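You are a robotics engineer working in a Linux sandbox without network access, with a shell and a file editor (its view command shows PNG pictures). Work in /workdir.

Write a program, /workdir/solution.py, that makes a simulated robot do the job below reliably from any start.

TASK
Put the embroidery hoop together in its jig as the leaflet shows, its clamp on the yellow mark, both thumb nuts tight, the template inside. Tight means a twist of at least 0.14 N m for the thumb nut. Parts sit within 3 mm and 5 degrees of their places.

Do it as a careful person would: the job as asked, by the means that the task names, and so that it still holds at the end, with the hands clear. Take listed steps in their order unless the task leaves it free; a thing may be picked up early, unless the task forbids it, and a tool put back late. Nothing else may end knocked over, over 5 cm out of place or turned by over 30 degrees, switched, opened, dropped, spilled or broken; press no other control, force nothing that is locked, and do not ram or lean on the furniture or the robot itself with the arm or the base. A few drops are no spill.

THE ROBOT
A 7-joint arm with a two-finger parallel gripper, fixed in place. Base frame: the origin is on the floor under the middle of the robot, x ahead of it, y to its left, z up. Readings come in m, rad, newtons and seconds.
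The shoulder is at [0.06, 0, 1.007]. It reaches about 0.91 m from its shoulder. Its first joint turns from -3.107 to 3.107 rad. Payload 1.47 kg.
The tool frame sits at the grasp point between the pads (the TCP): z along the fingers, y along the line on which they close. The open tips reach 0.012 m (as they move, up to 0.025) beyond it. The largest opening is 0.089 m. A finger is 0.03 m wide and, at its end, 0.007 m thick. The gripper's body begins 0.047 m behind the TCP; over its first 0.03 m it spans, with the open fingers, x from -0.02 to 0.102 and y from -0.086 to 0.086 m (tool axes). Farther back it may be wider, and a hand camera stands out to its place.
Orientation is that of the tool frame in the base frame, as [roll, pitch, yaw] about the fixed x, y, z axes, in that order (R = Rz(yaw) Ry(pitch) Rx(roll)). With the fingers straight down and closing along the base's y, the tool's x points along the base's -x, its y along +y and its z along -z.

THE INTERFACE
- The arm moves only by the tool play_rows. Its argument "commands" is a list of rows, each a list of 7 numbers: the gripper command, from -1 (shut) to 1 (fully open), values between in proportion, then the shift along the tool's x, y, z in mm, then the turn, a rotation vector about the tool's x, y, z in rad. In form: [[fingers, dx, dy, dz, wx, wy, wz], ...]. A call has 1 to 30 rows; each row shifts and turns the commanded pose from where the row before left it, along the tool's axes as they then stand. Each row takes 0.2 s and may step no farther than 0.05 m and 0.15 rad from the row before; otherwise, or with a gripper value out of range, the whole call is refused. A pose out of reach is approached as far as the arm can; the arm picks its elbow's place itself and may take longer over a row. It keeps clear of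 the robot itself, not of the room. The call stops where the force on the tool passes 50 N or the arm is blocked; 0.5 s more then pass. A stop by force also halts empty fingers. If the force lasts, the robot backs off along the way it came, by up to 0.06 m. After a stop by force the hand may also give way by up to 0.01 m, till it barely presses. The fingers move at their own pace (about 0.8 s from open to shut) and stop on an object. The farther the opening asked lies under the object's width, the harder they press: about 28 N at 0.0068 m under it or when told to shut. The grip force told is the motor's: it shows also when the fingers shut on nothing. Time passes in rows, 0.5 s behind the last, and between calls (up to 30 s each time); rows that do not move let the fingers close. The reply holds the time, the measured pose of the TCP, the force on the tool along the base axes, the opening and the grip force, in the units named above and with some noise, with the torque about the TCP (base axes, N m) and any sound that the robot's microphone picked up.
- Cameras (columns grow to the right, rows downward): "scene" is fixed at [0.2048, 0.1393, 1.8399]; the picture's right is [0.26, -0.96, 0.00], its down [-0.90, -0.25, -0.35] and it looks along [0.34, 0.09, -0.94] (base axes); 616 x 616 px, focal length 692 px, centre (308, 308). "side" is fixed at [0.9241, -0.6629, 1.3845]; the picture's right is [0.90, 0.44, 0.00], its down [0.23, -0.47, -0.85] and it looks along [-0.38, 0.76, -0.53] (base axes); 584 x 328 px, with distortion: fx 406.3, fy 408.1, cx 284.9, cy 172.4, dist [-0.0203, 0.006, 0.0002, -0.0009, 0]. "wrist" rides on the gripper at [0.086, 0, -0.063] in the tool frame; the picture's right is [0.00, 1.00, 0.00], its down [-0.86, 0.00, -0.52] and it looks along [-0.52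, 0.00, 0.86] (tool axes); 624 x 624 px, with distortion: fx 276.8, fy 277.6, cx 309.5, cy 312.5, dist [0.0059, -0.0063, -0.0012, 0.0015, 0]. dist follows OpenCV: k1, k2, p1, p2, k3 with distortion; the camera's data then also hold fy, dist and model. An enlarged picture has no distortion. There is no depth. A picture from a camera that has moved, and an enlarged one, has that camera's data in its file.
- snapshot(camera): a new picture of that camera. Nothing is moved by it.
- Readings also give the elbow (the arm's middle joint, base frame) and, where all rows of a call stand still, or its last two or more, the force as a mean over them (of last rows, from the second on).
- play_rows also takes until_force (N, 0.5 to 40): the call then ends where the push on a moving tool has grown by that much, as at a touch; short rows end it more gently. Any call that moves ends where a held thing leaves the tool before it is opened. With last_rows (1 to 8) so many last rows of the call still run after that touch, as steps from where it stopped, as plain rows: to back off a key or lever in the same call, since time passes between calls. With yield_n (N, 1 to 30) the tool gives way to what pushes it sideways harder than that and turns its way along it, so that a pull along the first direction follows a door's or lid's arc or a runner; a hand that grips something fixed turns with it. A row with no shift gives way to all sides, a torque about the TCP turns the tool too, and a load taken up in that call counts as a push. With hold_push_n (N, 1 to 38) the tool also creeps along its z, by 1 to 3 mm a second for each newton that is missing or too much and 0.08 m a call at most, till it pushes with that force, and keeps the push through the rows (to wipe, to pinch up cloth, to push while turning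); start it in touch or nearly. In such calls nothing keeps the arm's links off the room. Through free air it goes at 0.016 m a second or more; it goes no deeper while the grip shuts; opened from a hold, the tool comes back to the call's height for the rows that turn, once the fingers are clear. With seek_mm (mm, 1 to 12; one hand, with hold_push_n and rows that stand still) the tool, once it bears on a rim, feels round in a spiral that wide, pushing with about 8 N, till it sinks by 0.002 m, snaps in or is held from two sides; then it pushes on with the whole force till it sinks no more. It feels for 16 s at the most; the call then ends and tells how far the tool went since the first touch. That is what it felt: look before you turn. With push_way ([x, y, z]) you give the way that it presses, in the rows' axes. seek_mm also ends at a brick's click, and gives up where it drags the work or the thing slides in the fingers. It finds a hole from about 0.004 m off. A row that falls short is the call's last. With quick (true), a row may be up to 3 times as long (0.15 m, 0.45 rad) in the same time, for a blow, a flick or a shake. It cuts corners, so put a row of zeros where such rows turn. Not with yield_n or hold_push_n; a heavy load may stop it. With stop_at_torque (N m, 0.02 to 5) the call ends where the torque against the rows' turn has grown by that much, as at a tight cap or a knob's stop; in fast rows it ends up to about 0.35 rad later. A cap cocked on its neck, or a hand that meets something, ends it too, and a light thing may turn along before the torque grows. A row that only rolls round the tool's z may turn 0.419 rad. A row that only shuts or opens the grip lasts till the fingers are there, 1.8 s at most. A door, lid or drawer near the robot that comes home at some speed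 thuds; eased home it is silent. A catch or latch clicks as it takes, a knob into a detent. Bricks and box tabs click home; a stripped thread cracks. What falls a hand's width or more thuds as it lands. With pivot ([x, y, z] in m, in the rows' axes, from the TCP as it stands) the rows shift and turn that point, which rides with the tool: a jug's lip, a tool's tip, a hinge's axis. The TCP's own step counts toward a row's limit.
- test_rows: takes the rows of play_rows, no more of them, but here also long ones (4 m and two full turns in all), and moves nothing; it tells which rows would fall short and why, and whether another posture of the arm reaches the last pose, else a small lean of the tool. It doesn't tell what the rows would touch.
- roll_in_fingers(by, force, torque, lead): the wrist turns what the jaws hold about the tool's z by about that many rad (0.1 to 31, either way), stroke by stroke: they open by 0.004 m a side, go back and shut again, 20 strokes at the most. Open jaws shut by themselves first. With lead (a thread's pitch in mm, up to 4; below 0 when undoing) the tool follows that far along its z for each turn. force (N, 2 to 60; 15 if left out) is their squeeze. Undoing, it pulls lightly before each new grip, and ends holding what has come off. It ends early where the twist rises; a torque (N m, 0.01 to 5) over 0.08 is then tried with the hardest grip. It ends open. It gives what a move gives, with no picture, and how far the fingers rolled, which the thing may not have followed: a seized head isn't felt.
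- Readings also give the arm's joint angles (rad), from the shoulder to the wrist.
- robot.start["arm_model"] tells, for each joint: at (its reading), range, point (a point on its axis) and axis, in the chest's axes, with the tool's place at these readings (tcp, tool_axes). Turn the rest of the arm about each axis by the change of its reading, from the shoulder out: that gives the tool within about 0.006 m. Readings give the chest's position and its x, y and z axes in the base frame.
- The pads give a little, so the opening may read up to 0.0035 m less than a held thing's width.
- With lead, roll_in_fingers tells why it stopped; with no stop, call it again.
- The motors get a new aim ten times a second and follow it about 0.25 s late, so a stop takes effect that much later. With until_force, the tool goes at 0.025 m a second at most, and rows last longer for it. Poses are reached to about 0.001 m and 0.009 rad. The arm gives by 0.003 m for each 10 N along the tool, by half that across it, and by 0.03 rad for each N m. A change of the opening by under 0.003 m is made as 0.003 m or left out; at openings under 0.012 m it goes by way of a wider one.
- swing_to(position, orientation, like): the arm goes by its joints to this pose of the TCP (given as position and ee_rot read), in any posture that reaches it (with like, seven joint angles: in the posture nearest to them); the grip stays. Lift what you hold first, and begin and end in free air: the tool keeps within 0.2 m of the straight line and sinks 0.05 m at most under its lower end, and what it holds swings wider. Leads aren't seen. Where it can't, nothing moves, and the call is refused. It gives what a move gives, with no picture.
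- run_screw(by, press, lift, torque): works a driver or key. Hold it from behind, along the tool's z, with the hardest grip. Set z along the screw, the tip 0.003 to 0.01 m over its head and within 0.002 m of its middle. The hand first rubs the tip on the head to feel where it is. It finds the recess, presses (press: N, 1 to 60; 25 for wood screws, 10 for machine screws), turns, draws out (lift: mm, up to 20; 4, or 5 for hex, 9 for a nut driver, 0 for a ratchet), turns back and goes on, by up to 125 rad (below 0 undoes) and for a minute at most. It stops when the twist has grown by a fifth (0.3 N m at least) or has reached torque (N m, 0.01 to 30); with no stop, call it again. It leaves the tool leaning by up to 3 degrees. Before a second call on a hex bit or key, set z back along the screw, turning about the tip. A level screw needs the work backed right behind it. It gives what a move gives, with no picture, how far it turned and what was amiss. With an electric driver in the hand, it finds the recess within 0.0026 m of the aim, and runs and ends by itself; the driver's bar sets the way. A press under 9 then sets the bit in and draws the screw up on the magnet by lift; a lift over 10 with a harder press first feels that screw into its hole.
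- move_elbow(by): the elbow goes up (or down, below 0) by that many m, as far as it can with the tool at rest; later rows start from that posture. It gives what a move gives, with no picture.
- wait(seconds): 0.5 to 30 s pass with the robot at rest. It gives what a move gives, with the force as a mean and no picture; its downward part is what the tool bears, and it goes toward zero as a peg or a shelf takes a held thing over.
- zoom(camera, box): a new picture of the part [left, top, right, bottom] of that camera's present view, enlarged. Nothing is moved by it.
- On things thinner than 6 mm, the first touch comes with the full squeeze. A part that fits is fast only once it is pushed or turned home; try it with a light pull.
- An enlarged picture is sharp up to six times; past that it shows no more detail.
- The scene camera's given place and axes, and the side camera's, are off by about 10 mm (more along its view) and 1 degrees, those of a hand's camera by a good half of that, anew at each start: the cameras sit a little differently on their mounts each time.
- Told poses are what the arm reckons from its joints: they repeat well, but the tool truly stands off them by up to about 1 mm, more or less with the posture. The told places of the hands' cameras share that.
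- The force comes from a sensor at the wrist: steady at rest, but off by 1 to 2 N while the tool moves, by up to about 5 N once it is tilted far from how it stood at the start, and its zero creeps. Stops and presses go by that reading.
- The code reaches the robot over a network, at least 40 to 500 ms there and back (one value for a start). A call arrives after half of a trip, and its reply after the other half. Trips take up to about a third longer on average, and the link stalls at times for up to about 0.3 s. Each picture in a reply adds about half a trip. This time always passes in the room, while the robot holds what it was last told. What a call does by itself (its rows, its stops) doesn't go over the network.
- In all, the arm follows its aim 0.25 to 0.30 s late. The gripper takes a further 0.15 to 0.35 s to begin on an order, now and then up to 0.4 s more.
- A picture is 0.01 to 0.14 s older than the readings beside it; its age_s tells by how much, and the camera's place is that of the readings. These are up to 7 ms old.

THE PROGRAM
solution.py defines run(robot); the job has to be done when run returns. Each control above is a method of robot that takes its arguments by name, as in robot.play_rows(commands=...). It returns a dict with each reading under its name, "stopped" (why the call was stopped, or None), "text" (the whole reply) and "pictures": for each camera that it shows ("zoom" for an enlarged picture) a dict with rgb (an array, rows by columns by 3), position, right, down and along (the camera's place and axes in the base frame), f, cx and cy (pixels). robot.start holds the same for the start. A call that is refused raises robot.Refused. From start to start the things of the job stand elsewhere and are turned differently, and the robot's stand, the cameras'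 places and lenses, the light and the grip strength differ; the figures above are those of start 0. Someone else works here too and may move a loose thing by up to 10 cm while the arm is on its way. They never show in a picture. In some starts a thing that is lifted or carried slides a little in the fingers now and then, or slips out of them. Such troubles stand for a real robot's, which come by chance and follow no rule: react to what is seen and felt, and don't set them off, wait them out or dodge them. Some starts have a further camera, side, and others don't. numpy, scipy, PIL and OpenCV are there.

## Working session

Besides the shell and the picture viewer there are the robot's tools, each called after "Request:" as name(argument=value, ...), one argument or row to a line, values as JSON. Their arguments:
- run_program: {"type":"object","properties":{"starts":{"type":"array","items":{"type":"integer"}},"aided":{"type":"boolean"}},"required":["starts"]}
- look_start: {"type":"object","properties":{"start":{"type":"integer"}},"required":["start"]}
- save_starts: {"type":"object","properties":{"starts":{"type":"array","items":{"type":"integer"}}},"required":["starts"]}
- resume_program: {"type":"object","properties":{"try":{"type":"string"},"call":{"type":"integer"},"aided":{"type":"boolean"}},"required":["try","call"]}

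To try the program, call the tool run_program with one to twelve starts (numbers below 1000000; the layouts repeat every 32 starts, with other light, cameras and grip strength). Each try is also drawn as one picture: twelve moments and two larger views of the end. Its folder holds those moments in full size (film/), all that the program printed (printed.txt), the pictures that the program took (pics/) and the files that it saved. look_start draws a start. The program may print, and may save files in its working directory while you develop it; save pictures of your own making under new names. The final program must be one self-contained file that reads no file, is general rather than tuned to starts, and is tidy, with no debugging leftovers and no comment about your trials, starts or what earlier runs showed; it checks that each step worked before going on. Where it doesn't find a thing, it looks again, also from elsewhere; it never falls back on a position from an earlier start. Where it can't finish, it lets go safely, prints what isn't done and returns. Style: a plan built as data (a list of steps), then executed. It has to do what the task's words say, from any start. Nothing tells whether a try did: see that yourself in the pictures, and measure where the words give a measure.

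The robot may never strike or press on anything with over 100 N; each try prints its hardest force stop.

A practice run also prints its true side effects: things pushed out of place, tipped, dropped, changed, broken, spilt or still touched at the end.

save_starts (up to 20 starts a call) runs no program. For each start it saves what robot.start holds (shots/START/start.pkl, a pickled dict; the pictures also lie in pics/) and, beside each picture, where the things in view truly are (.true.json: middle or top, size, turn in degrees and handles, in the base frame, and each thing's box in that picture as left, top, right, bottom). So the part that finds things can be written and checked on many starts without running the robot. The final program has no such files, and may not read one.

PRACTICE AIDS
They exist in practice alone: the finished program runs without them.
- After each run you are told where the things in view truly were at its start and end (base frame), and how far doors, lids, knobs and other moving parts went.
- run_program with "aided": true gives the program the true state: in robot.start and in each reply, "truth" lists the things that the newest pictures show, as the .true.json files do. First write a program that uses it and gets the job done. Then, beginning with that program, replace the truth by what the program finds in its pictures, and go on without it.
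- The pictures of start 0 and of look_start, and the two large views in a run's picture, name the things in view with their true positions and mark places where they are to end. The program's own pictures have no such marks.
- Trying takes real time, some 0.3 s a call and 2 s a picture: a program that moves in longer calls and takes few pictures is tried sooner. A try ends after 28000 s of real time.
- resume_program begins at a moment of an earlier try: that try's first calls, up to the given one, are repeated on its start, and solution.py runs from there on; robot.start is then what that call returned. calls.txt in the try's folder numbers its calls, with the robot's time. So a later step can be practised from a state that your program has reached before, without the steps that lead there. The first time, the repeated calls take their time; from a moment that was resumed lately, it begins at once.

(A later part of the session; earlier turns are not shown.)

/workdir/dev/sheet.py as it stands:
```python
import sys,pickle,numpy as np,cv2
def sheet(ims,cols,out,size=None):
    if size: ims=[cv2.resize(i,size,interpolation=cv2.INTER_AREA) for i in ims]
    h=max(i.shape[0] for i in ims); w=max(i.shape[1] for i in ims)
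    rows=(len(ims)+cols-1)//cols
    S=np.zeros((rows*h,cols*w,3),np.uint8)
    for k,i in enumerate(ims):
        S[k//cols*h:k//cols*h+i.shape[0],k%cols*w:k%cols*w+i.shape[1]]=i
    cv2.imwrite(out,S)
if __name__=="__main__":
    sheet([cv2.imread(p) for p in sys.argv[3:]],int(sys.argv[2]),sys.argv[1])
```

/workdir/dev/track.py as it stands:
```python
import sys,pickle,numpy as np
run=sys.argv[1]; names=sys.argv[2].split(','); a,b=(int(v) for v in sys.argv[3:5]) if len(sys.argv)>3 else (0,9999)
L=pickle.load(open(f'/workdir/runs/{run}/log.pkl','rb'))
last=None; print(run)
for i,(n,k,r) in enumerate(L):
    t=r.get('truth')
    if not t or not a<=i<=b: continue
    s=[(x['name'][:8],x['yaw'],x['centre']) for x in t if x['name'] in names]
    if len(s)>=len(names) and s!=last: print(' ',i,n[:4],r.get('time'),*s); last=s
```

```bash
cd /workdir && cat src/d_vision.py
```

```text
# ---------------------------------------------------------------- seeing

def camera_pose(picture):
    u, _, vt = np.linalg.svd(np.c_[picture["right"], picture["down"], picture["along"]])
    return pose(picture["position"], u @ vt)


class View:
    """An undistorted picture and its camera's pose; a wrist picture also knows the tool and the hand."""

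    def __init__(self, picture, camera, tool=None, opening=None, gains=1.0):
        self.rgb, self.f = np.ascontiguousarray(picture["rgb"]), float(picture["f"])
        self.centre = np.array([picture["cx"], picture["cy"]], float) - 0.5
        if picture.get("dist") is not None:
            lens = np.array([[self.f, 0, self.centre[0]], [0, picture["fy"], self.centre[1]], [0, 0, 1]])
            ideal = np.array([[self.f, 0, self.centre[0]], [0, self.f, self.centre[1]], [0, 0, 1]])
            self.rgb = cv2.undistort(self.rgb, lens, np.array(picture["dist"], float), None, ideal)
        self.size = np.array(self.rgb.shape[1::-1])
        self.smooth = cv2.GaussianBlur(self.rgb.astype(np.float32), (0, 0), 0.8)
        self.camera, self.tool, self.opening, self.gains = camera, tool, opening, gains
        self.hand = [] if tool is None else [(hand_solids(opening), tool)]
        self.maps = {}

    @property
    def eye(self):
        return self.camera[:3, 3]

    def project(self, points):
        local = apply(inv(self.camera), points)
        depth = np.maximum(local[:, 2], 1e-4)
        return local[:, :2] / depth[:, None] * self.f + self.centre, depth

    def shows(self, points, others=(), hand=True):
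        pixels, _ = self.project(points)
        seen = ((pixels > 5) & (pixels < self.size - 6)).all(1)
        seen[seen] = ~hidden(points[seen], self.eye, list(others) + (self.hand if hand else []))
        return seen

    def meets(self, point, height):
        """Where the line of sight through a point crosses a level."""
        way = point - self.eye
        return self.eye + way * (height - self.eye[2]) / way[2]

    def read(self, name, pixels, blur=0.5):
        """Values at some pixels of a colour's map or of the map of edges, spread over so many pixels."""
        blur = 2 ** (np.round(2 * np.log2(np.clip(blur, 0.5, 16))) / 2)
        if name not in self.maps:
            self.maps[name] = edge_map(self.smooth) if name == "edges" else colour_map(self.smooth * self.gains, name)
        if (name, blur) not in self.maps:
            self.maps[name, blur] = cv2.GaussianBlur(self.maps[name], (0, 0), blur)
        at = np.clip(pixels + 0.5, 0, self.size - 1).astype(np.int32)
        return self.maps[name, blur][at[..., 1], at[..., 0]]


def edge_map(image):
    """Products of the colour gradients, which tell where edges are and how they run."""
    gx, gy = (cv2.Sobel(image, cv2.CV_32F, *d, scale=1 / 8) for d in ((1, 0), (0, 1)))
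    products = np.dstack([(gx * gx).sum(2), (gx * gy).sum(2), (gy * gy).sum(2)])
    return products / (products[..., :1] + products[..., 2:] + 40.0)


def colour_map(image, name):
    """How well each pixel has the named colour, from 0 to 1."""
    r, g, b = np.moveaxis(image, -1, 0)
    warmth = ((r + g) / 2 - b) / ((r + g) / 2 + b + 10)
    if name == "green":
        value = ((g - r) / (g + r + 10) - 0.06) / 0.12
    elif name == "brass":
        value = np.minimum((warmth - 0.32) / 0.14, (g / (r + 1) - 0.45) / 0.1)
    else:
        grey = np.minimum((0.135 - warmth) / 0.07, (0.16 - np.abs(g - r) / (g + r + 10)) / 0.08)
        value = np.minimum(grey, (b - 50) / 25)
    return np.clip(value, 0, 1).astype(np.float32)


class Edges:
    """The edges of a body that a view should show, and how they move in it."""

    def __init__(self, view, solids, T, others=(), hand=True):
        drawn = [s for s in solids if s.drawn]
        eye = apply(inv(T), view.eye)
        points, tangents, outline, front = (np.concatenate(v) for v in zip(*(s.edges(eye) for s in drawn)))
        world = apply(T, points)
        self.body, self.whole = (solids, T), int((front & outline).sum())
        front[front] = view.shows(world[front], [(solids, T), *others], hand)
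        self.view, self.points = view, world[front]
        self.outline = outline[front] & ~hidden(self.points, 2 * self.points - view.eye, [(drawn, T)])
        self.pixels, depth = view.project(self.points)
        self.along = unit(view.project(apply(T, points[front] + 1e-4 * tangents[front]))[0] - self.pixels)
        self.across = np.c_[-self.along[:, 1], self.along[:, 0]]
        self.pixel_size = depth / view.f
        self.gain = np.c_[self.across, -(self.across * (self.pixels - view.centre)).sum(1) / view.f]

    def inward(self):
        """For each point, the way across its edge that leads from the background onto the body (or zero)."""
        aside = MM * self.across @ self.view.camera[:3, :2].T
        ends = [2 * (self.points + side * aside) - self.view.eye for side in (1, -1)]
        here, there = (hidden(end, self.view.eye, [self.body]).astype(float) for end in ends)
        return self.across * (here - there)[:, None]

    def apart_from(self, others):
        """Which points don't show close beside something that stands in front of them."""
        aside = 1.2 * MM * self.across @ self.view.camera[:3, :2].T
        nearer = self.points + 4 * MM * unit(self.view.eye - self.points)
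        return ~(hidden(nearer + aside, self.view.eye, others) | hidden(nearer - aside, self.view.eye, others))

    def measure(self, reach):
        """Offsets (m) to the edges found within reach, and how clear these are (0 to 1)."""
        if not len(self.points):
            return np.zeros(0), np.zeros(0)
        span = int(max(2, reach / np.median(self.pixel_size))) + 1
        steps = np.arange(-span - 1, span + 2)
        profile = 0
        for side in (-1, 0, 1):
            at = (self.pixels + side * self.along)[:, None] + steps[None, :, None] * self.across[:, None]
            at = at.astype(np.float32)
            profile = profile + cv2.remap(self.view.smooth, at[..., 0], at[..., 1], cv2.INTER_LINEAR,
                                          borderMode=cv2.BORDER_REPLICATE) / 3
        slope = np.linalg.norm(profile[:, 2:] - profile[:, :-2], axis=2) / 2
        peaks = (slope[:, 1:-1] >= slope[:, 2:]) & (slope[:, 1:-1] > slope[:, :-2]) & (slope[:, 1:-1] > 2.0)
        merit = peaks * np.minimum(slope[:, 1:-1], 12 + 0.1 * slope[:, 1:-1]) * np.exp(-1.1 * (steps[2:-2] / span) ** 2)
        rows, best = np.arange(len(merit)), merit.argmax(1) + 1
        a, b, c = (slope[rows, best + k] for k in (-1, 0, 1))
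        offset = steps[1:-1][best] + np.clip(0.5 * (a - c) / np.minimum(a - 2 * b + c, -1e-6), -0.5, 0.5)
        return offset * self.pixel_size, np.where(merit.max(1) > 0, np.clip(b / 9, 0, 1), 0)

    def weighted(self, reach):
        offset, clear = self.measure(reach)
        scale = np.maximum(reach / 3.5, 0.4 * self.pixel_size)
        variance = (0.27 * MM) ** 2 + (0.5 * self.pixel_size) ** 2
        return offset, clear * np.where(self.outline, 1.0, 0.6) / (1 + (offset / scale) ** 2) / variance

    def by_body(self, pivot):
        gain = self.gain @ self.view.camera[:3, :3].T
        return np.c_[gain, np.cross(self.points - pivot, gain)]

    def by_camera(self):
        return -np.c_[self.gain, np.cross(apply(inv(self.view.camera), self.points), self.gain)]


def nudged(T, step, pivot):
    return shift(*(pivot + step[:3])) @ pose(turn=step[3:]) @ shift(*-pivot) @ T


def region(shifts, turns, frame=np.eye(4)):
    """The half axes of a region of poses: shifts along and turns about the axes of a frame."""
    return np.diag(np.r_[shifts, turns]) @ np.kron(np.eye(2), frame[:3, :3].T)


class Probe:
    """Points on a body's outline in a view, for rating many poses near a first one."""

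    def __init__(self, view, part, T, others, centre):
        edges = Edges(view, part.solids, T, others)
        keep = np.flatnonzero(edges.outline)[::1 + edges.outline.sum() // 150]
        self.view, self.colour, self.centre = view, part.colour, centre
        self.arms, self.inward, self.gain = edges.points[keep] - centre, edges.inward()[keep], edges.by_body(centre)[keep]
        x, y = edges.across[keep].T
        self.form = np.c_[x * x - 0.3, 2 * x * y, y * y - 0.3].astype(np.float32)
        self.pixel_size = view.project(centre[None])[1][0] / view.f

    def rate(self, steps, spans):
        """How well the outline, moved by each step, lies on edges and round the body's colour."""
        blur = 0.13 * np.sqrt(np.mean((self.gain @ spans.T) ** 2, axis=0).sum()) / self.pixel_size
        moved = self.arms @ Rotation.from_rotvec(-steps[:, 3:]).as_matrix() + (self.centre + steps[:, :3])[:, None]
        pixels = self.view.project(moved.reshape(-1, 3))[0].reshape(len(steps), -1, 2)
        score = (self.view.read("edges", pixels, min(blur, 6)) * self.form).sum(2)
        if self.colour:
            offset = max(1.2 * MM / self.pixel_size, 1.5)
            score += self.view.read(self.colour, pixels + offset * self.inward, blur)
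            score -= self.view.read(self.colour, pixels - (offset + blur) * self.inward, blur)
        return score.sum(1) / max(len(self.arms), 40)


def search(views, part, T, spans, others=(), pivot=None, tries=1200):
    """The pose in a region round T that suits the views best, sought from coarse to fine, and its rating."""
    random, pivot = np.random.default_rng(0), part.middle if pivot is None else pivot
    first, rating = T, 0.0
    for shares in ((1.0, 0.55, 0.3), (0.2, 0.08)):
        centre, best = apply(T, pivot), np.zeros((1, 6))
        probes = [p for p in (Probe(view, part, T, others, centre) for view in views) if len(p.arms) >= 8]
        for share in shares if probes else ():
            steps = best[random.integers(len(best), size=tries)] + share * random.uniform(-1, 1, (tries, 6)) @ spans
            scores = sum(probe.rate(steps, share * spans) for probe in probes) / len(views)
            best, rating = steps[np.argsort(-scores)[:tries // 50]], scores.max()
        T = nudged(T, best[0], centre)
    if part is OUTER or not part.period:
        T = T @ spin(-heading(inv(first) @ T))
    return T, float(rating)


def fit(views, part, T, sigma, reach=2 * MM, others=(), pivot=None):
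    """Moves a part until its edges lie on those of the views. sigma says how far it may be from
    the given pose: level shift, height, tilt, turn. Returns the pose and its match (0 to 1)."""
    prior, pivot = T, part.middle if pivot is None else pivot
    stiffness = np.diag(1 / np.array(sigma, float)[[0, 0, 1, 2, 2, 3]] ** 2)
    if not part.period:
        stiffness[3:, 3:] = np.eye(3) / sigma[2] ** 2 + 1e8 * np.outer(T[:3, 2], T[:3, 2])
    while True:
        for _ in range(2):
            centre = apply(T, pivot)
            normal = stiffness.copy()
            right = stiffness @ np.r_[apply(prior, pivot) - centre, rotvec(prior @ inv(T))]
            for view in views:
                edges = Edges(view, part.solids, T, others)
                offset, weight = edges.weighted(reach)
                J = edges.by_body(centre)
                normal += J.T @ (J * weight[:, None])
                right += J.T @ (weight * offset)
            T = nudged(T, np.linalg.solve(normal, right), centre)
        if reach < 0.5 * MM:
            return T, match(views, part, T, others)
        reach *= 0.6


def match(views, part, T, others=()):
    """The share of a part's outline that the views show where it should be, the sharper views counting more;
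    more for creases that show as well, less if little of it would show, or if it hasn't the part's colour.
    Only its creases tell a nut's top from its bottom, so there the missing ones count against it."""
    sums, tints = np.zeros(5), []
    for view in views:
        edges = Edges(view, part.solids, T, others)
        plain = edges.apart_from(others)
        outline, creases = plain & edges.outline, plain & ~edges.outline
        if outline.sum() < 8:
            continue
        offset, clear = edges.measure(0.6 * MM)
        shown = (np.abs(offset) < np.maximum(0.3 * MM, 0.8 * edges.pixel_size)) * np.minimum(clear * 2.5, 1)
        bonus = shown[creases].sum() ** 2 / max(creases.sum(), 1) / 2
        penalty = (part is NUT) * (1 - shown[creases]).sum() ** 2 / max(creases.sum(), 1) / 2
        inward = edges.inward() * np.maximum(1.5 * MM / edges.pixel_size, 2)[:, None]
        if part.colour and inward.any():
            tints.append(min(1.0, view.read(part.colour, (edges.pixels + inward)[inward.any(1)]).mean() / 0.3))
        sharpness = MM / np.median(edges.pixel_size)
        sums += sharpness * np.array([shown[outline].sum(), outline.sum(), max(0.2 * edges.whole, 18), bonus, penalty])
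    hits, expected, least, bonus, penalty = sums
    return float((hits + bonus) / (max(expected, least, 1) + bonus + penalty) * np.mean(tints or 1.0))


def turned_to_clamp(views, T, others=(), span=np.pi):
    """The outer ring's pose, turned to where the views show its clamp, and how clearly they do (0 to 2)."""
    angles = np.arange(-span, span, 0.01)
    clearness = np.zeros((len(views), len(angles)))
    for k, view in enumerate(views):
        for colour, weight, xs, ys, z in CLAMP_COLOURS:
            spots = np.array([(s * x, y, z) for s in (1, -1) for x in xs for y in ys]) * MM
            points = apply(T, (spots @ Rotation.from_rotvec(-np.outer(angles, UP)).as_matrix()).reshape(-1, 3))
            seen = view.shows(points, others)
            values = np.where(seen, view.read(colour, view.project(points)[0]), float(weight < 0))
            clearness[k] += weight * values.reshape(len(angles), -1).mean(1)
    clearness = ndimage.gaussian_filter1d(np.maximum(clearness, 0).sum(0), 1.5) / len(views)
    return T @ spin(angles[clearness.argmax()]), float(clearness.max())


def likeliest(fits, margin=0.04):
    """The best of some fits; a later one has to be better by the margin."""
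    best = fits[0]
    for found in fits[1:]:
        best = found if found[1] > best[1] + margin else best
    return best


def locate(views, part, starts, spans, sigma, others=(), pivot=None, keep=1, tries=1200):
    """Searches round each of the starts and fits the most promising finds. Returns the best pose and its match."""
    finds = sorted((search(views, part, T, spans, others, pivot, tries) for T in starts), key=lambda f: -f[1])
    T, quality = likeliest([fit(views, part, T, sigma, 2 * MM, others, pivot) for T, _ in finds[:keep]], 0)
    if part is OUTER:
        turned, clearness = turned_to_clamp(views, T, others)
        if clearness > 0.4 and apart(turned, T)[1] > 0.02:
            return likeliest([(T, quality), fit(views, part, turned, sigma, 1.5 * MM, others, pivot)], 0)
    return T, quality


def refine_mount(views, jig, mount):
    """Fits the wrist camera's mount and the jig's pose together, to the jig and to the open pads."""
    for reach in np.repeat([3.0, 2.0, 1.2, 0.8, 0.5], 2) * MM:
        normal = np.diag(np.r_[np.full(6, 1e2), np.full(3, 1e4), np.full(3, 1e3)])
        normal[3, 3] = normal[4, 4] = 1 / 0.0005 ** 2
        right = -normal[:, 3:5] @ rotvec(jig @ inv(level(jig)))[:2]
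        for view in views:
            on_jig = Edges(view, JIG.solids, jig)
            on_pads = Edges(view, pad_outlines(view.opening), view.tool, hand=False)
            for edges, by_jig, share in ((on_jig, on_jig.by_body(jig[:3, 3]), 1.0),
                                         (on_pads, np.zeros((len(on_pads.points), 6)), 2.0)):
                offset, weight = edges.weighted(reach)
                J = np.c_[by_jig, edges.by_camera()]
                normal += share * J.T @ (J * weight[:, None])
                right += share * J.T @ (weight * offset)
        step = np.linalg.solve(normal, right)
        jig, mount = nudged(jig, step[:6], jig[:3, 3]), mount @ pose(step[6:9], step[9:])
        for view in views:
            view.camera = view.tool @ mount
    return jig, mount


def first_mount(views, sightings, mount):
    """The mount under which the jig's poses, as each view saw it, agree best."""
    relative = [inv(view.camera) @ T for view, T in zip(views, sightings)]

    def misfit(x):
        jig, camera = level(sightings[0]) @ pose(x[:3], (0, 0, x[3])), mount @ pose(x[4:7], x[7:])
        errors = [inv(jig) @ view.tool @ camera @ seen for view, seen in zip(views, relative)]
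        return np.concatenate([np.r_[e[:3, 3] / MM, rotvec(e) / 0.006] for e in errors] + [x[4:7] / 0.01, x[7:] / 0.012])

    x = least_squares(misfit, np.zeros(10), x_scale=0.01, loss="soft_l1").x
    return level(sightings[0]) @ pose(x[:3], (0, 0, x[3])), mount @ pose(x[4:7], x[7:])


CELL = 2.5 * MM
BOARD_COLOUR = np.array([150.0, 128.0, 90.0])


def from_above(view, frame, xs, ys, height, others=()):
    """The picture laid onto a level of a frame, the points of that grid and which of them it shows."""
    grid = np.stack(np.meshgrid(np.arange(*xs, CELL), np.arange(*ys, CELL), [height]), -1)[:, :, 0]
    points = apply(frame, grid.reshape(-1, 3))
    pixels = np.clip(view.project(points)[0], -9, 9999).reshape(*grid.shape[:2], 2).astype(np.float32)
    image = cv2.remap(view.smooth, pixels[..., 0], pixels[..., 1], cv2.INTER_LINEAR)
    return image, grid, view.shows(points, others).reshape(grid.shape[:2])


def white_balance(views, jig):
    """Gains that give the board its usual colour."""
    patches = [from_above(view, jig, (-0.35, 0.35), (-0.26, 0.12), BOARD_Z, [(JIG.solids, jig)]) for view in views]
    gains = BOARD_COLOUR / np.median(np.concatenate([image[seen] for image, _, seen in patches]), axis=0)
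    return (gains * np.clip(gains[1], 0.6, 1.7) / gains[1]).astype(np.float32)


def spot_jig(view, height):
    """Finds the jig by its yellow mark and its pins. Returns the pose and its match."""
    frame = shift(z=height)
    image, grid, seen = from_above(view, frame, (-0.1, 1.1), (-0.9, 0.9), 0.0)
    yellow = (colour_map(image, "brass") > 0.5) & (image[..., 1] > 0.7 * image[..., 0]) & seen
    labels, count = ndimage.label(ndimage.binary_opening(ndimage.binary_closing(yellow, iterations=1), iterations=2))
    best = (None, 0.0)
    for label in range(1, count + 1):
        patch = grid[labels == label][:, :2].astype(np.float32)
        (x, y), (a, b), angle = cv2.minAreaRect(patch)
        if not (0.05 < max(a, b) < 0.085 and 0.018 < min(a, b) < 0.055):
            continue
        mark = np.array([0, -0.083, 0])
        for flip, lift in itertools.product((0, np.pi), (0.0, 0.01, -0.01)):
            T = (shift(*view.meets(np.array([x, y, height]), height + lift))
                 @ spin(np.radians(angle) + (b > a) * np.pi / 2 + flip) @ shift(*-mark))
            T, _ = search([view], JIG, T, region((0.009, 0.009, 0), (0, 0, 0.1)), pivot=mark, tries=600)
            found = fit([view], JIG, T, (0.01, 0.01, 0.015, 0.05), reach=4 * MM)
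            best = max(best, found, key=lambda f: f[1])
    return best


def stencil(part, angle):
    """A mask that is positive on a part's top, negative around it, and sums to zero."""
    n = int(part.radius / CELL) + 6
    line = np.arange(-n, n + 1) * CELL
    grid = np.stack(np.meshgrid(line, line, [part.face - MM]), -1).reshape(-1, 3)
    gap = gaps(grid, [([s for s in part.solids if s.drawn or part in (ARM, TEMPLATE)], spin(angle))])
    inside = np.clip(0.5 - gap / CELL, 0, 1)
    around = (gap > 3 * MM) & (gap < 12 * MM)
    return (inside / inside.sum() - around / around.sum()).reshape(2 * n + 1, -1).astype(np.float32)


STENCILS = {}


def spot(view, part, jig, floor, known=()):
    """Places on a level where something of the part's colour and shape lies, other than the known bodies:
    pairs of a score and a pose."""
    image, grid, seen = from_above(view, jig, (-0.46, 0.52), (-0.35, 0.25), floor + part.face)
    seen[seen] = ~hidden(2 * apply(jig, grid[seen]) - view.eye, view.eye, known)
    colour = np.where(seen, colour_map(image * view.gains, part.colour) - 0.5, 0).astype(np.float32)
    angles = np.arange(0, part.period, np.pi / 36) if part.period else np.zeros(1)
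    if part not in STENCILS:
        STENCILS[part] = [stencil(part, a) for a in angles]
    scores = np.array([cv2.filter2D(colour, -1, k, borderType=cv2.BORDER_CONSTANT) for k in STENCILS[part]])
    found = []
    while len(found) < 4:
        k, row, column = np.unravel_index(scores.argmax(), scores.shape)
        if scores[k, row, column] < 0.2:
            break
        T = shift(*grid[row, column, :2], floor) @ spin(angles[k])
        found.append((float(scores[k, row, column]), jig @ T))
        for j, a in enumerate(angles):
            middles = grid[..., :2] + apply(spin(a), part.middle)[:2]
            scores[j][np.linalg.norm(middles - apply(T, part.middle)[:2], axis=2) < max(0.018, 0.45 * part.radius)] = 0
    return found
```

```bash
cd /workdir && python dev/sheet.py dev/s1.png 1 runs/019_start45/ov_030.jpg runs/019_start45/ov_036.jpg runs/019_start45/ov_039.jpg && python dev/track.py 019_start45 "hoop arm" 215 230 | head -30; cat src/b_solids.py
```

```text
019_start45
  215 play 410.0 ('hoop arm', -45.0, [0.671, -0.029, 0.769]) ('hoop arm', -41.0, [0.695, 0.153, 0.757])


# ---------------------------------------------------------------- solids
# A solid gives its edges as seen from an eye (points, tangents, whether they lie
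# on its outline, whether they face the eye) and tells which lines of sight it cuts.

SKIN = 0.2 * MM


def slab(origin, way, low, high):
    way = np.where(np.abs(way) < 1e-12, 1e-12, way)
    a, b = (low - origin) / way, (high - origin) / way
    return np.minimum(a, b), np.maximum(a, b)


class Box:
    def __init__(self, x, y, z, pitch=3.0, drawn=True):
        self.low, self.high = np.sort(np.array([x, y, z], float) * MM, axis=1).T
        self.drawn = drawn
        points, tangents, first, second = [], [], [], []
        axes = np.eye(3)
        for k in range(3):
            i, j = (k + 1) % 3, (k + 2) % 3
            length = self.high[k] - self.low[k]
            n = int(round(length / (pitch * MM))) if drawn else 0
            for si, sj, step in itertools.product((-1, 1), (-1, 1), range(n)):
                p = np.empty(3)
                p[k] = self.low[k] + length * (step + 0.5) / n
                p[i] = self.high[i] if si > 0 else self.low[i]
                p[j] = self.high[j] if sj > 0 else self.low[j]
                points.append(p)
                tangents.append(axes[k])
                first.append(si * axes[i])
                second.append(sj * axes[j])
        self.rims = [np.reshape(v, (-1, 3)) for v in (points, tangents, first, second)]

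    def edges(self, eye):
        return facing(*self.rims, eye)

    def cuts(self, points, eye):
        near, far = slab(points, eye - points, self.low + SKIN, self.high - SKIN)
        return np.maximum(near.max(1), 0) < np.minimum(far.min(1), 1)

    def gap(self, points):
        out = np.maximum(self.low - points, points - self.high)
        return np.linalg.norm(np.maximum(out, 0), axis=1) + np.minimum(out.max(1), 0)


class Lathe:
    """A turned solid about a vertical axis; its profile of (radius, height) runs
    outward along the bottom, up the outside and back in along the top."""

    def __init__(self, x, y, profile, count=24, drawn=True):
        self.axis = np.array([x, y, 0.0]) * MM
        self.profile = np.array(profile, float) * MM
        self.drawn = drawn
        along = unit(np.roll(self.profile, -1, axis=0) - self.profile)
        self.normals = np.c_[along[:, 1], -along[:, 0]]
        self.bore = self.profile[:, 0].min()
        angles = (np.arange(count) + 0.5) * 2 * np.pi / count
        out = np.c_[np.cos(angles), np.sin(angles), np.zeros(count)]
        rims = [(self.axis + r * out + z * UP, np.cross(UP, out),
                 self.normals[k - 1, 0] * out + self.normals[k - 1, 1] * UP,
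                 self.normals[k, 0] * out + self.normals[k, 1] * UP)
                for k, (r, z) in enumerate(self.profile) if r > 0]
        self.rims = [np.concatenate(v) for v in zip(*rims)]
        self.walls = [(self.profile[k], self.profile[k + 1], self.normals[k])
                      for k in range(len(self.profile) - 1) if self.normals[k, 0] > 0.1]

    def edges(self, eye):
        found = [facing(*self.rims, eye)]
        to = eye - self.axis
        for (r0, z0), (r1, z1), (nr, nz) in self.walls:
            c = (r0 - nz * (to[2] - z0) / nr) / max(np.hypot(to[0], to[1]), 1e-9)
            n = int((z1 - z0) / (2.1 * MM))
            for side in (-1, 1) if n else ():
                a = np.arctan2(to[1], to[0]) + side * np.arccos(np.clip(c, -1, 1))
                out = np.array([np.cos(a), np.sin(a), 0.0])
                line = (r1 - r0) * out + (z1 - z0) * UP
                points = self.axis + r0 * out + z0 * UP + np.outer((np.arange(n) + 0.5) / n, line)
                found.append((points, np.tile(unit(line), (n, 1)), np.ones(n, bool), np.full(n, abs(c) < 1)))
        return [np.concatenate(v) for v in zip(*found)]

    def cuts(self, points, eye):
        o, d = points - self.axis, eye - points
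        hit = np.zeros(len(points), bool)
        for (r0, z0), (r1, z1), _ in self.walls:
            near, far = slab(o[:, 2], d[:, 2], z0 + SKIN / 2, z1 - SKIN / 2)
            near, far = np.maximum(near, 0), np.minimum(far, 1)
            closest = -(o[:, :2] * d[:, :2]).sum(1) / np.maximum((d[:, :2] ** 2).sum(1), 1e-12)
            inside = beyond_bore = False
            for t in (near, far, np.clip(closest, near, far)):
                p = o + t[:, None] * d
                r = np.hypot(p[:, 0], p[:, 1])
                inside = inside | (r < r0 + (r1 - r0) * (p[:, 2] - z0) / (z1 - z0) - SKIN)
                beyond_bore = beyond_bore | (r > self.bore + SKIN) | (self.bore == 0)
            hit |= (near < far) & inside & beyond_bore
        return hit

    def gap(self, points):
        o = points - self.axis
        r = np.hypot(o[:, 0], o[:, 1])
        radial = r - self.profile[:, 0].max()
        if self.bore > 0:
            radial = np.maximum(radial, self.bore - r)
        out = np.c_[radial, np.maximum(self.profile[:, 1].min() - o[:, 2], o[:, 2] - self.profile[:, 1].max())]
        return np.linalg.norm(np.maximum(out, 0), axis=1) + np.minimum(out.max(1), 0)


class Trace:
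    """A line through the given points (mm) that shows as an edge, on a face with the given normal."""
    drawn = True

    def __init__(self, corners, pitch=2.0, face=UP):
        corners = np.array(corners, float) * MM
        pieces = []
        for a, b in zip(corners[:-1], corners[1:]):
            n = max(1, int(round(norm(b - a) / (pitch * MM))))
            pieces.append((a + np.outer((np.arange(n) + 0.5) / n, b - a), np.tile(unit(b - a), (n, 1))))
        self.points, self.tangents = (np.concatenate(v) for v in zip(*pieces))
        self.face = np.array(face, float)

    def edges(self, eye):
        return self.points, self.tangents, np.ones(len(self.points), bool), (eye - self.points) @ self.face > 0

    def cuts(self, points, eye):
        return np.zeros(len(points), bool)

    def gap(self, points):
        return np.full(len(points), np.inf)


class Placed:
    """A solid in another pose."""

    def __init__(self, solid, T):
        self.solid, self.pose, self.back, self.drawn = solid, T, inv(T), solid.drawn

    def edges(self, eye):
        points, tangents, outline, front = self.solid.edges(apply(self.back, eye))
        return apply(self.pose, points), tangents @ self.pose[:3, :3].T, outline, front

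    def cuts(self, points, eye):
        return self.solid.cuts(apply(self.back, points), apply(self.back, eye))

    def gap(self, points):
        return self.solid.gap(apply(self.back, points))


def facing(points, tangents, first, second, eye):
    to = eye - points
    a, b = (first * to).sum(1) > 0, (second * to).sum(1) > 0
    sharp = (first * second).sum(1) < 0.8
    return points, tangents, a ^ b, (a ^ b) | (a & sharp)


def peg(x, y, z0, z1, radius, chamfer, inset, **how):
    return Lathe(x, y, [(0, z0), (radius, z0), (radius, z1 - chamfer), (radius - inset, z1), (0, z1)], **how)


def circle(x, y, z, radius, count=16, **how):
    angles = np.linspace(0, 2 * np.pi, count + 1)
    reach = radius / np.cos(np.pi / count)
    return Trace(np.c_[x + reach * np.cos(angles), y + reach * np.sin(angles), np.full(count + 1, z)], pitch=99, **how)


def rectangle(x, y, z, **how):
    return Trace([(x[i], y[j], z) for i, j in ((0, 0), (1, 0), (1, 1), (0, 1), (0, 0))], **how)


def gaps(points, bodies):
    """How far each point lies from the nearest of the bodies."""
    least = np.full(len(points), np.inf)
    for solids, T in bodies:
        local = apply(inv(T), points)
        for solid in solids:
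            least = np.minimum(least, solid.gap(local))
    return least


def hidden(points, eye, bodies):
    """Which of the points (base frame) the bodies, pairs of solids and a pose, hide from the eye."""
    hit = np.zeros(len(points), bool)
    for solids, T in bodies:
        back = inv(T)
        local, local_eye = apply(back, points), apply(back, eye)
        for solid in solids:
            hit |= solid.cuts(local, local_eye)
    return hit
```

View /workdir/dev/s1.png

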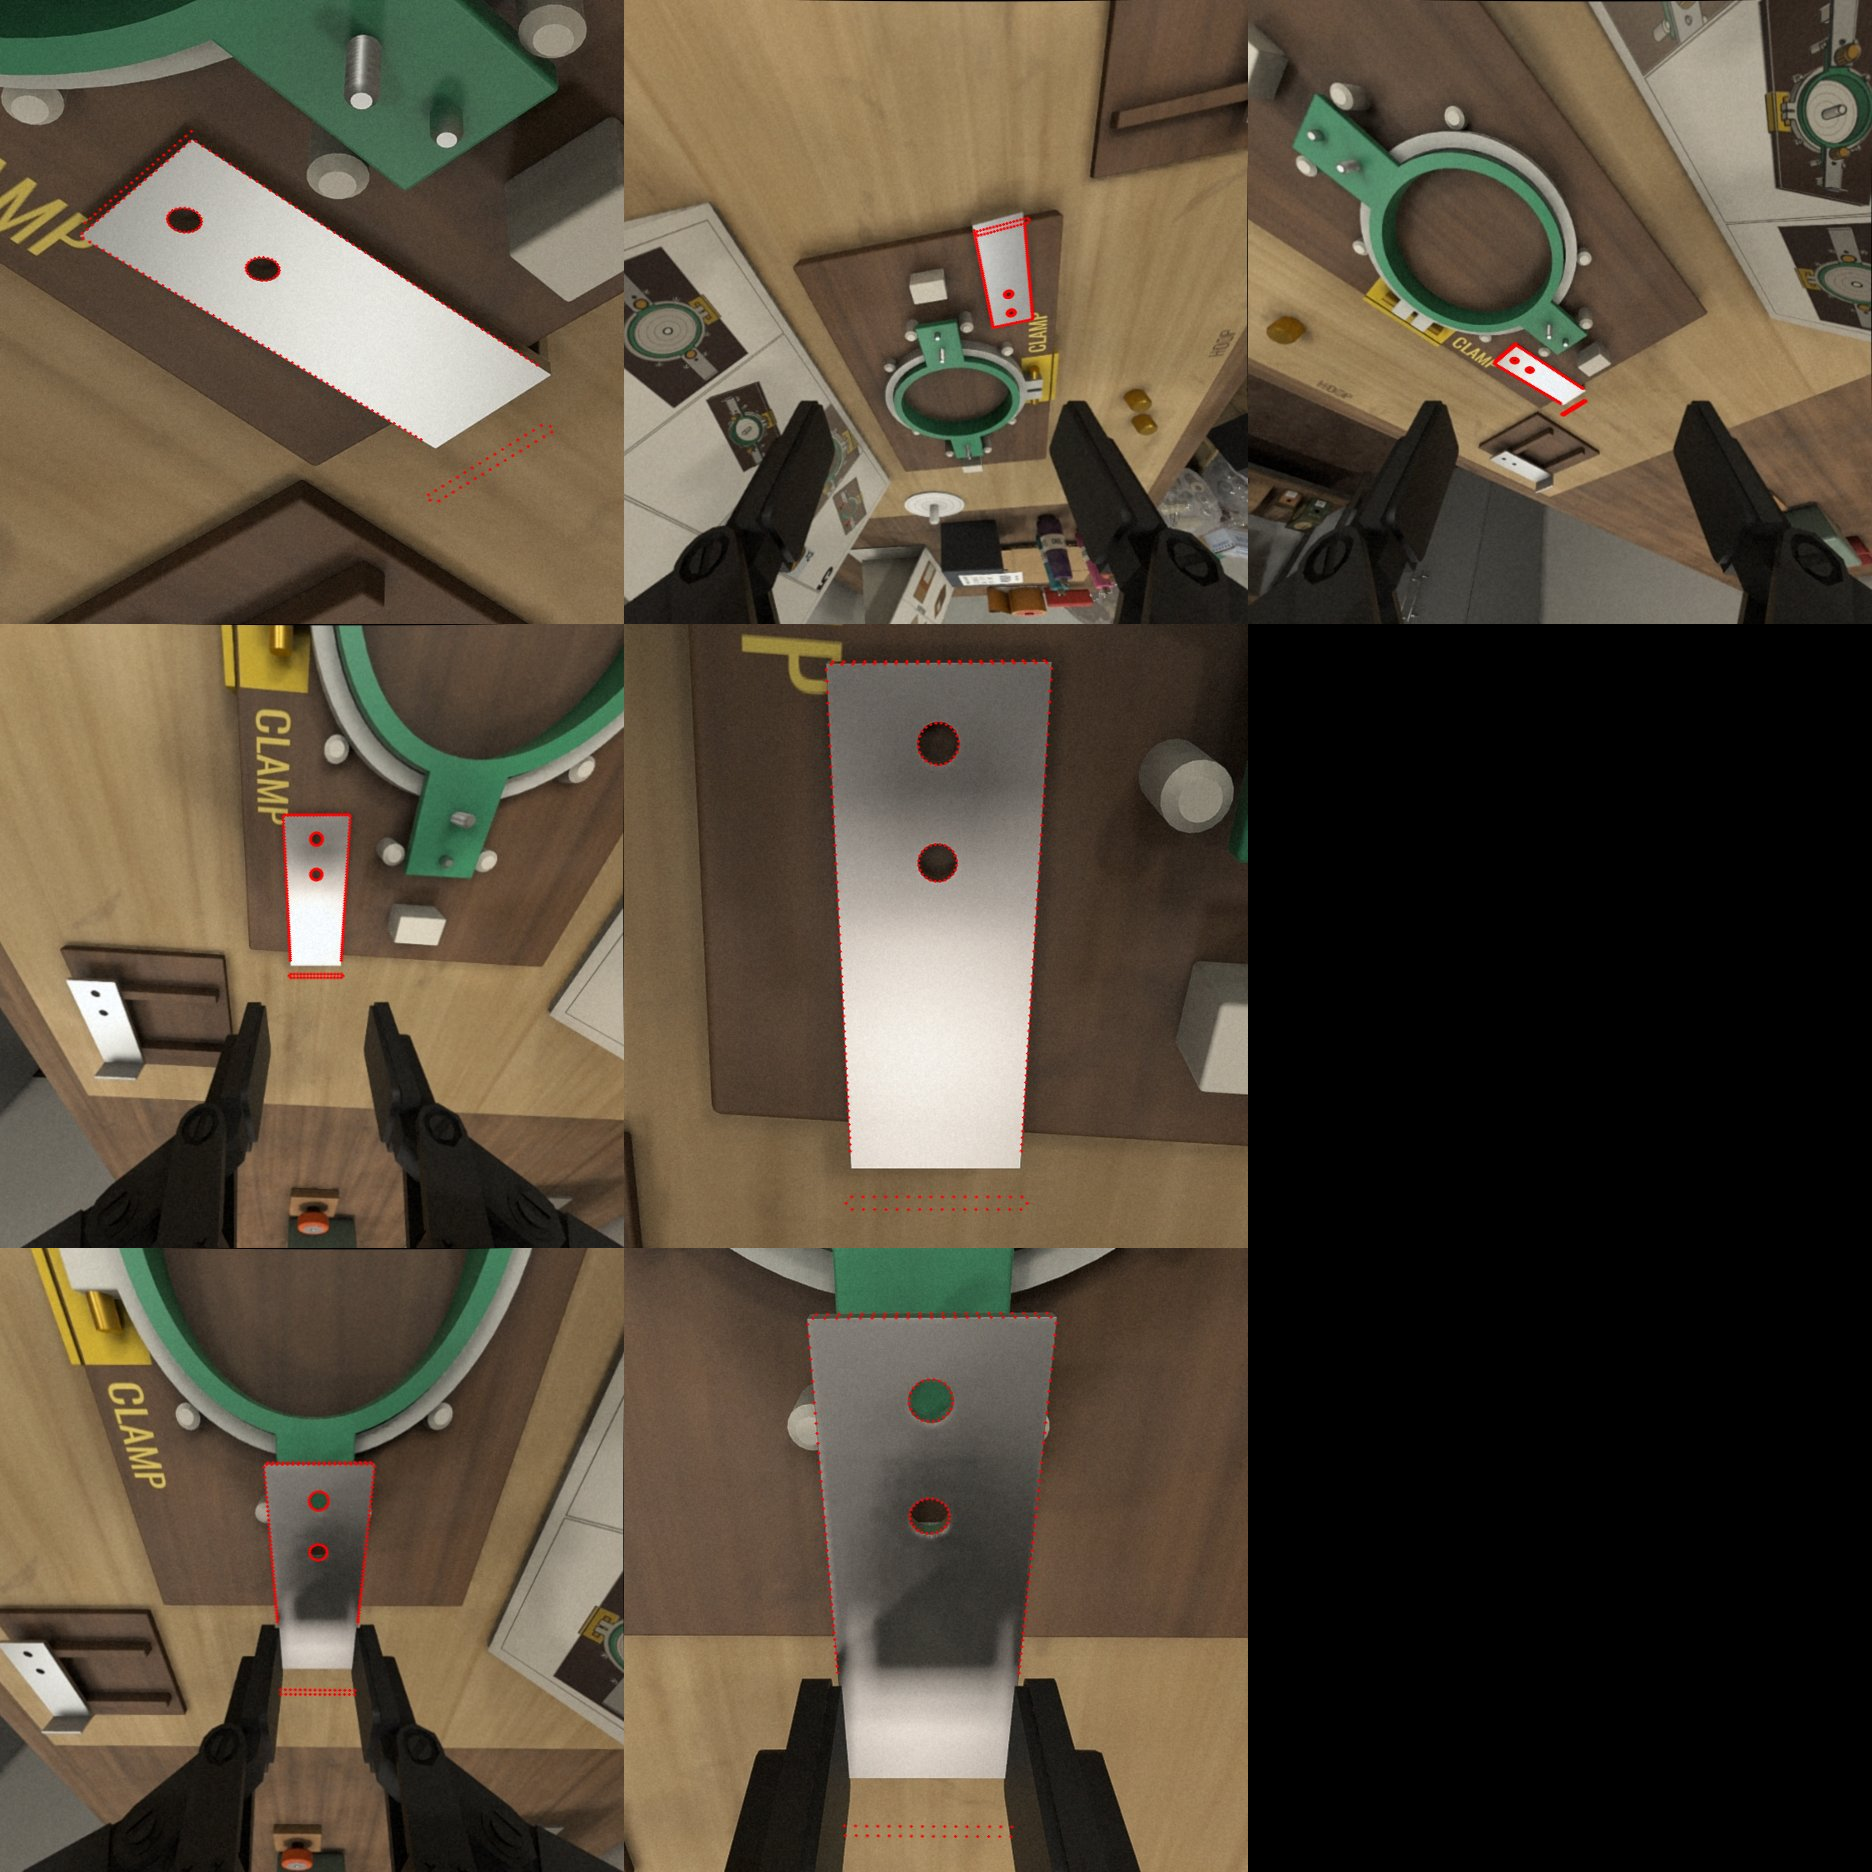

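```bash
cd /workdir && for f in runs/*/log.txt; do awk -v f=$f '/Trouble: (the part slipped|released)/{s=1} /^measure/{ if(s && $2=="hoop"){ match($0,/tilt [0-9]+\/[0-9]+/); print f, $4, substr($0,RSTART,RLENGTH)}; s=0}' $f; done; ls runs | tr '\n' ' '; cat dev/build.py; sed -n '/^# ---- /,$p' dev/devtools.py 2>/dev/null | head -5; ls dev
```

```text
runs/012_start3/log.txt 0.96 tilt 1/0
runs/012_start3/log.txt 0.93 tilt 17/16
runs/012_start3/log.txt 0.83 tilt 17/17
runs/012_start3/log.txt 0.62 tilt 4/6
runs/013_start5/log.txt 0.86 tilt 19/19
runs/013_start5/log.txt 0.96 tilt 20/20
runs/013_start9/log.txt 0.99 tilt 0/0
runs/013_start9/log.txt 0.94 tilt 1/0
runs/019_start33/log.txt 0.97 tilt 17/17
runs/019_start33/log.txt 0.93 tilt 17/17
runs/019_start43/log.txt 0.94 tilt 0/0
runs/019_start43/log.txt 0.97 tilt 1/0
runs/019_start44/log.txt 0.95 tilt 16/16
runs/019_start44/log.txt 0.97 tilt 0/0
runs/019_start45/log.txt 0.81 tilt 0/180
runs/019_start45/log.txt 0.94 tilt 13/13
001_start0 003_start0 004_start7 005_start7 006_start7 007_start0 008_start0 009_start0 009_start7 010_start0 010_start13 010_start7 010_start9 011_start0 011_start7 012_start10 012_start3 013_start5 013_start9 014_start15 014_start2 015_start1 015_start13 015_start14 015_start4 016_start11 016_start12 016_start35 016_start41 016_start6 016_start8 017_start35 017_start6 018_start32 018_start34 018_start37 018_start39 018_start42 018_start47 019_start33 019_start43 019_start44 019_start45 import sys,glob
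mode=sys.argv[1] if len(sys.argv)>1 else 'dev'
s=''.join(open(f).read() for f in sorted(glob.glob('/workdir/src/*.py')))
if mode=='final':
    s=''.join(l for l in s.splitlines(True) if not l.rstrip().endswith('# DEV'))
else:
    for f in sys.argv[2:]: s+='\n\n'+open(f).read()
    s+=open('/workdir/dev/hooks.py').read()
open('/workdir/solution.py','w').write(s)
compile(s,'solution.py','exec'); print(mode,len(s.splitlines()),'lines')
base.py
build.py
c1.py
calls.py
drift.py
e1.py
e2.py
e3.py
ed.py
f1.py
f1b.py
f2.py
f3.py
f4.py
f5.py
f6.py
hooks.py
jig7.pkl
jig7b.pkl
jig7c.pkl
jig7d.pkl
ld.py
lib.py
moved.py
pr.sh
replay.py
s1.png
s2.png
shape.py
shape2.py
sheet.py
sol_010.py
sol_011.py
sol_015.py
sol_018.py
src_v1
src_v2
t1.py
t2.py
t3.py
t4.py
t5.py
t6.py
t7.py
t8.py
t9.py
tl.py
torture.py
torture2.py
torture3.py
track.py
u1.py
u2.py
u3.py
u4.py
u5.py
v1.py
v2.py
v3.py
v4.py
v5.py
v6.py
v7.py
v8.py
v9.py
w1.py
w2.py
w3.py
yaws.py
```

```bash
cd /workdir && sed -n '1915,2000p' solution.py; grep -n "askew" -B6 runs/018_start37/log.txt | cut -c1-200
```

```text
def run(robot):
    job, steps = Assembly(robot), plan()
    job.carry_out(steps)
    if job.jig is not None:
        job.withdraw()
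    for step in steps:
        if not job.is_done(step):
            print(f"Not done: {step.words}")


# ---- practice only: let parts go on their way, skip the screwing
MOST_TRIES = 90
BUDGET = {"outer ring": 1, "inner ring": 1, "hoop arm": 1, "thumb nut": 2, "template": 1}
_RNG, _DONE, _TRIES = [None], {}, {}
_put_in0, _play0, _sits0, _do0 = Assembly.put_in, Arm.play, Assembly.sits, Assembly.do
def _put_in(self, step, turn):
    if _RNG[0] is None: _RNG[0] = np.random.default_rng(int(abs(self.jig[0, 3]) * 1e7))
    rng = _RNG[0]
    if _DONE.get(step, 0) < BUDGET[step.part.name]:
        _DONE[step] = _DONE.get(step, 0) + 1
        goal = self.raised(shift(*rng.uniform(-0.025, 0.025, 2)) @ self.seat(step) @ turn @ inv(self.grip))
        self.arm.drop = (goal[:3, 3], rng.uniform(0.0, 0.15))
        self.travel(goal)
        self.arm.drop = (goal[:3, 3], 9)
        self.arm.play([self.arm.aim])
    return _put_in0(self, step, turn)
def _play(self, poses, **options):
    drop = getattr(self, "drop", None)
    near = [] if drop is None else [k for k, T in enumerate(poses) if norm((T[:3, 3] - drop[0])[:2]) < drop[1]]
    if not near: return _play0(self, poses, **options)
    self.drop, k = None, near[0]
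    if k > 24:
        _play0(self, poses[:k - 10]); poses, k = poses[k - 10:], 10
    batch = poses[:k + 3]; batch += [batch[-1]] * 3
    steps = [inv(a) @ b for a, b in zip([self.aim] + batch, batch)]
    wide = float(np.clip((self.opening + 0.02 - 0.0447) / 0.0441, -1, 1))
    rows = [[self.fingers if j < k - 1 else wide, *(s[:3, 3] / MM).tolist(), *rotvec(s).tolist()] for j, s in enumerate(steps)]
    note("-- released")
    self.call("play_rows", commands=rows)
    raise Trouble("released, not felt")
def _screw_down(self, step, nut):
    if self.held is not None:
        nut.pose, self.held = self.arm.pose @ self.grip, None
        self.arm.screw(3.0, FIRM_TWIST)
def _sits(self, step, thing, directions):
    if step.screwed:
        thing.pose = shift(z=0.004) @ self.seat(step); return True
    return _sits0(self, step, thing, directions)
def _do(self, step, wanted):
    _TRIES[step] = _TRIES.get(step, 0) + 1
    if _TRIES[step] > 5 + 3 * BUDGET[step.part.name]: raise RuntimeError("stuck")
    return _do0(self, step, wanted)
Assembly.put_in, Arm.play, Assembly.screw_down, Assembly.sits, Assembly.do = _put_in, _play, _screw_down, _sits, _do


# ================= development hooks =================
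import pickle, traceback, time, os, builtins
np.set_printoptions(suppress=True, linewidth=200, precision=4)
_N = [0]
DRAW = True
_LOG = [None]
def note(*a):
    if _LOG[0] is None: builtins.print(*a)
    else: builtins.print(*a, file=_LOG[0], flush=True)
def print(*a, **k):
    if "Trouble" not in str(a[0]): builtins.print(*a, **k)
    if _LOG[0] is not None: note("!!", *a)
def show(T):
    return "[%.1f %.1f %.1f | %.1f %.1f %.1f]" % (*(T[:3, 3] / MM), *np.degrees(rotvec(T)))
def draw(tag, views, bodies, others=()):
    if not DRAW: return ""
    ims = []
    for v in views:
        im = np.ascontiguousarray(v.rgb[..., ::-1])
        for sol, T in bodies:
            e = Edges(v, sol, T, [b for b in list(bodies) + list(others) if b[0] is not sol or b[1] is not T])
            for p, s in zip(e.pixels, e.outline):
                cv2.circle(im, tuple((p * 16).astype(int).tolist()), 14, (0, 0, 255) if s else (255, 255, 0), -1, cv2.LINE_AA, 4)
        ims.append(cv2.resize(im, (624, 624)))
    _N[0] += 1
    cv2.imwrite("ov_%03d.jpg" % _N[0], np.hstack(ims), [cv2.IMWRITE_JPEG_QUALITY, 85])
    return "ov%d" % _N[0]
def versus(job, part, T):
    """the nearest true thing of that kind, and the call's number"""
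    log = getattr(job.arm.robot, "log", None)
    if not log or _LOG[0] is None: return ""
35-measure hoop arm 0.93 [201.8 -139.4 -1.1 | 0.0 -0.0 -0.0] [0.93, 0.93] #111 err 0 tilt 0/0 ov15
36-measure hoop arm 0.97 [201.9 -139.4 -0.9 | 0.0 -0.0 -0.0] [0.97, 0.97] #116 err 1 tilt 0/0 ov16
37-shut hoop arm 0.0316 28.0 [0.2, -0.1, 0.3] [0.4 0.2 0.1 | 0.3 0.0 -0.1]
38-grip hoop arm [0.93] change [0.1 0.1 -0.2 | -0.0 -0.1 0.0] w 0.0316 ov17
39-grip hoop arm [0.91] change [-0.0 0.0 -0.0 | -0.0 -0.0 0.0] w 0.0316 ov18
40-base 0.66 [-0.4 0.3 0.0 | 0.0 -0.0 -0.5] ov19
41:!! Trouble: the hoop arm sits askew in the fingers
--
45-measure hoop arm 0.89 [201.0 -139.9 -1.4 | -1.7 -0.5 0.1] [0.89, 0.94] #149 err 0 tilt 2/0 ov21
46-measure hoop arm 0.93 [201.0 -139.8 -1.3 | -1.7 -0.4 0.1] [0.93, 0.98] #154 err 1 tilt 2/0 ov22
47-shut hoop arm 0.032 27.4 [-0.1, 0.2, 0.6] [-0.2 0.2 -0.2 | 0.1 -0.2 0.2]
48-grip hoop arm [0.95] change [0.1 0.3 -0.1 | 1.9 0.1 -0.2] w 0.032 ov23
49-grip hoop arm [0.91] change [-0.1 0.1 0.2 | -0.1 0.1 -0.1] w 0.032 ov24
50-base 0.64 [-0.5 0.1 0.0 | 0.0 -0.0 -0.5] ov25
51:!! Trouble: the hoop arm sits askew in the fingers
```

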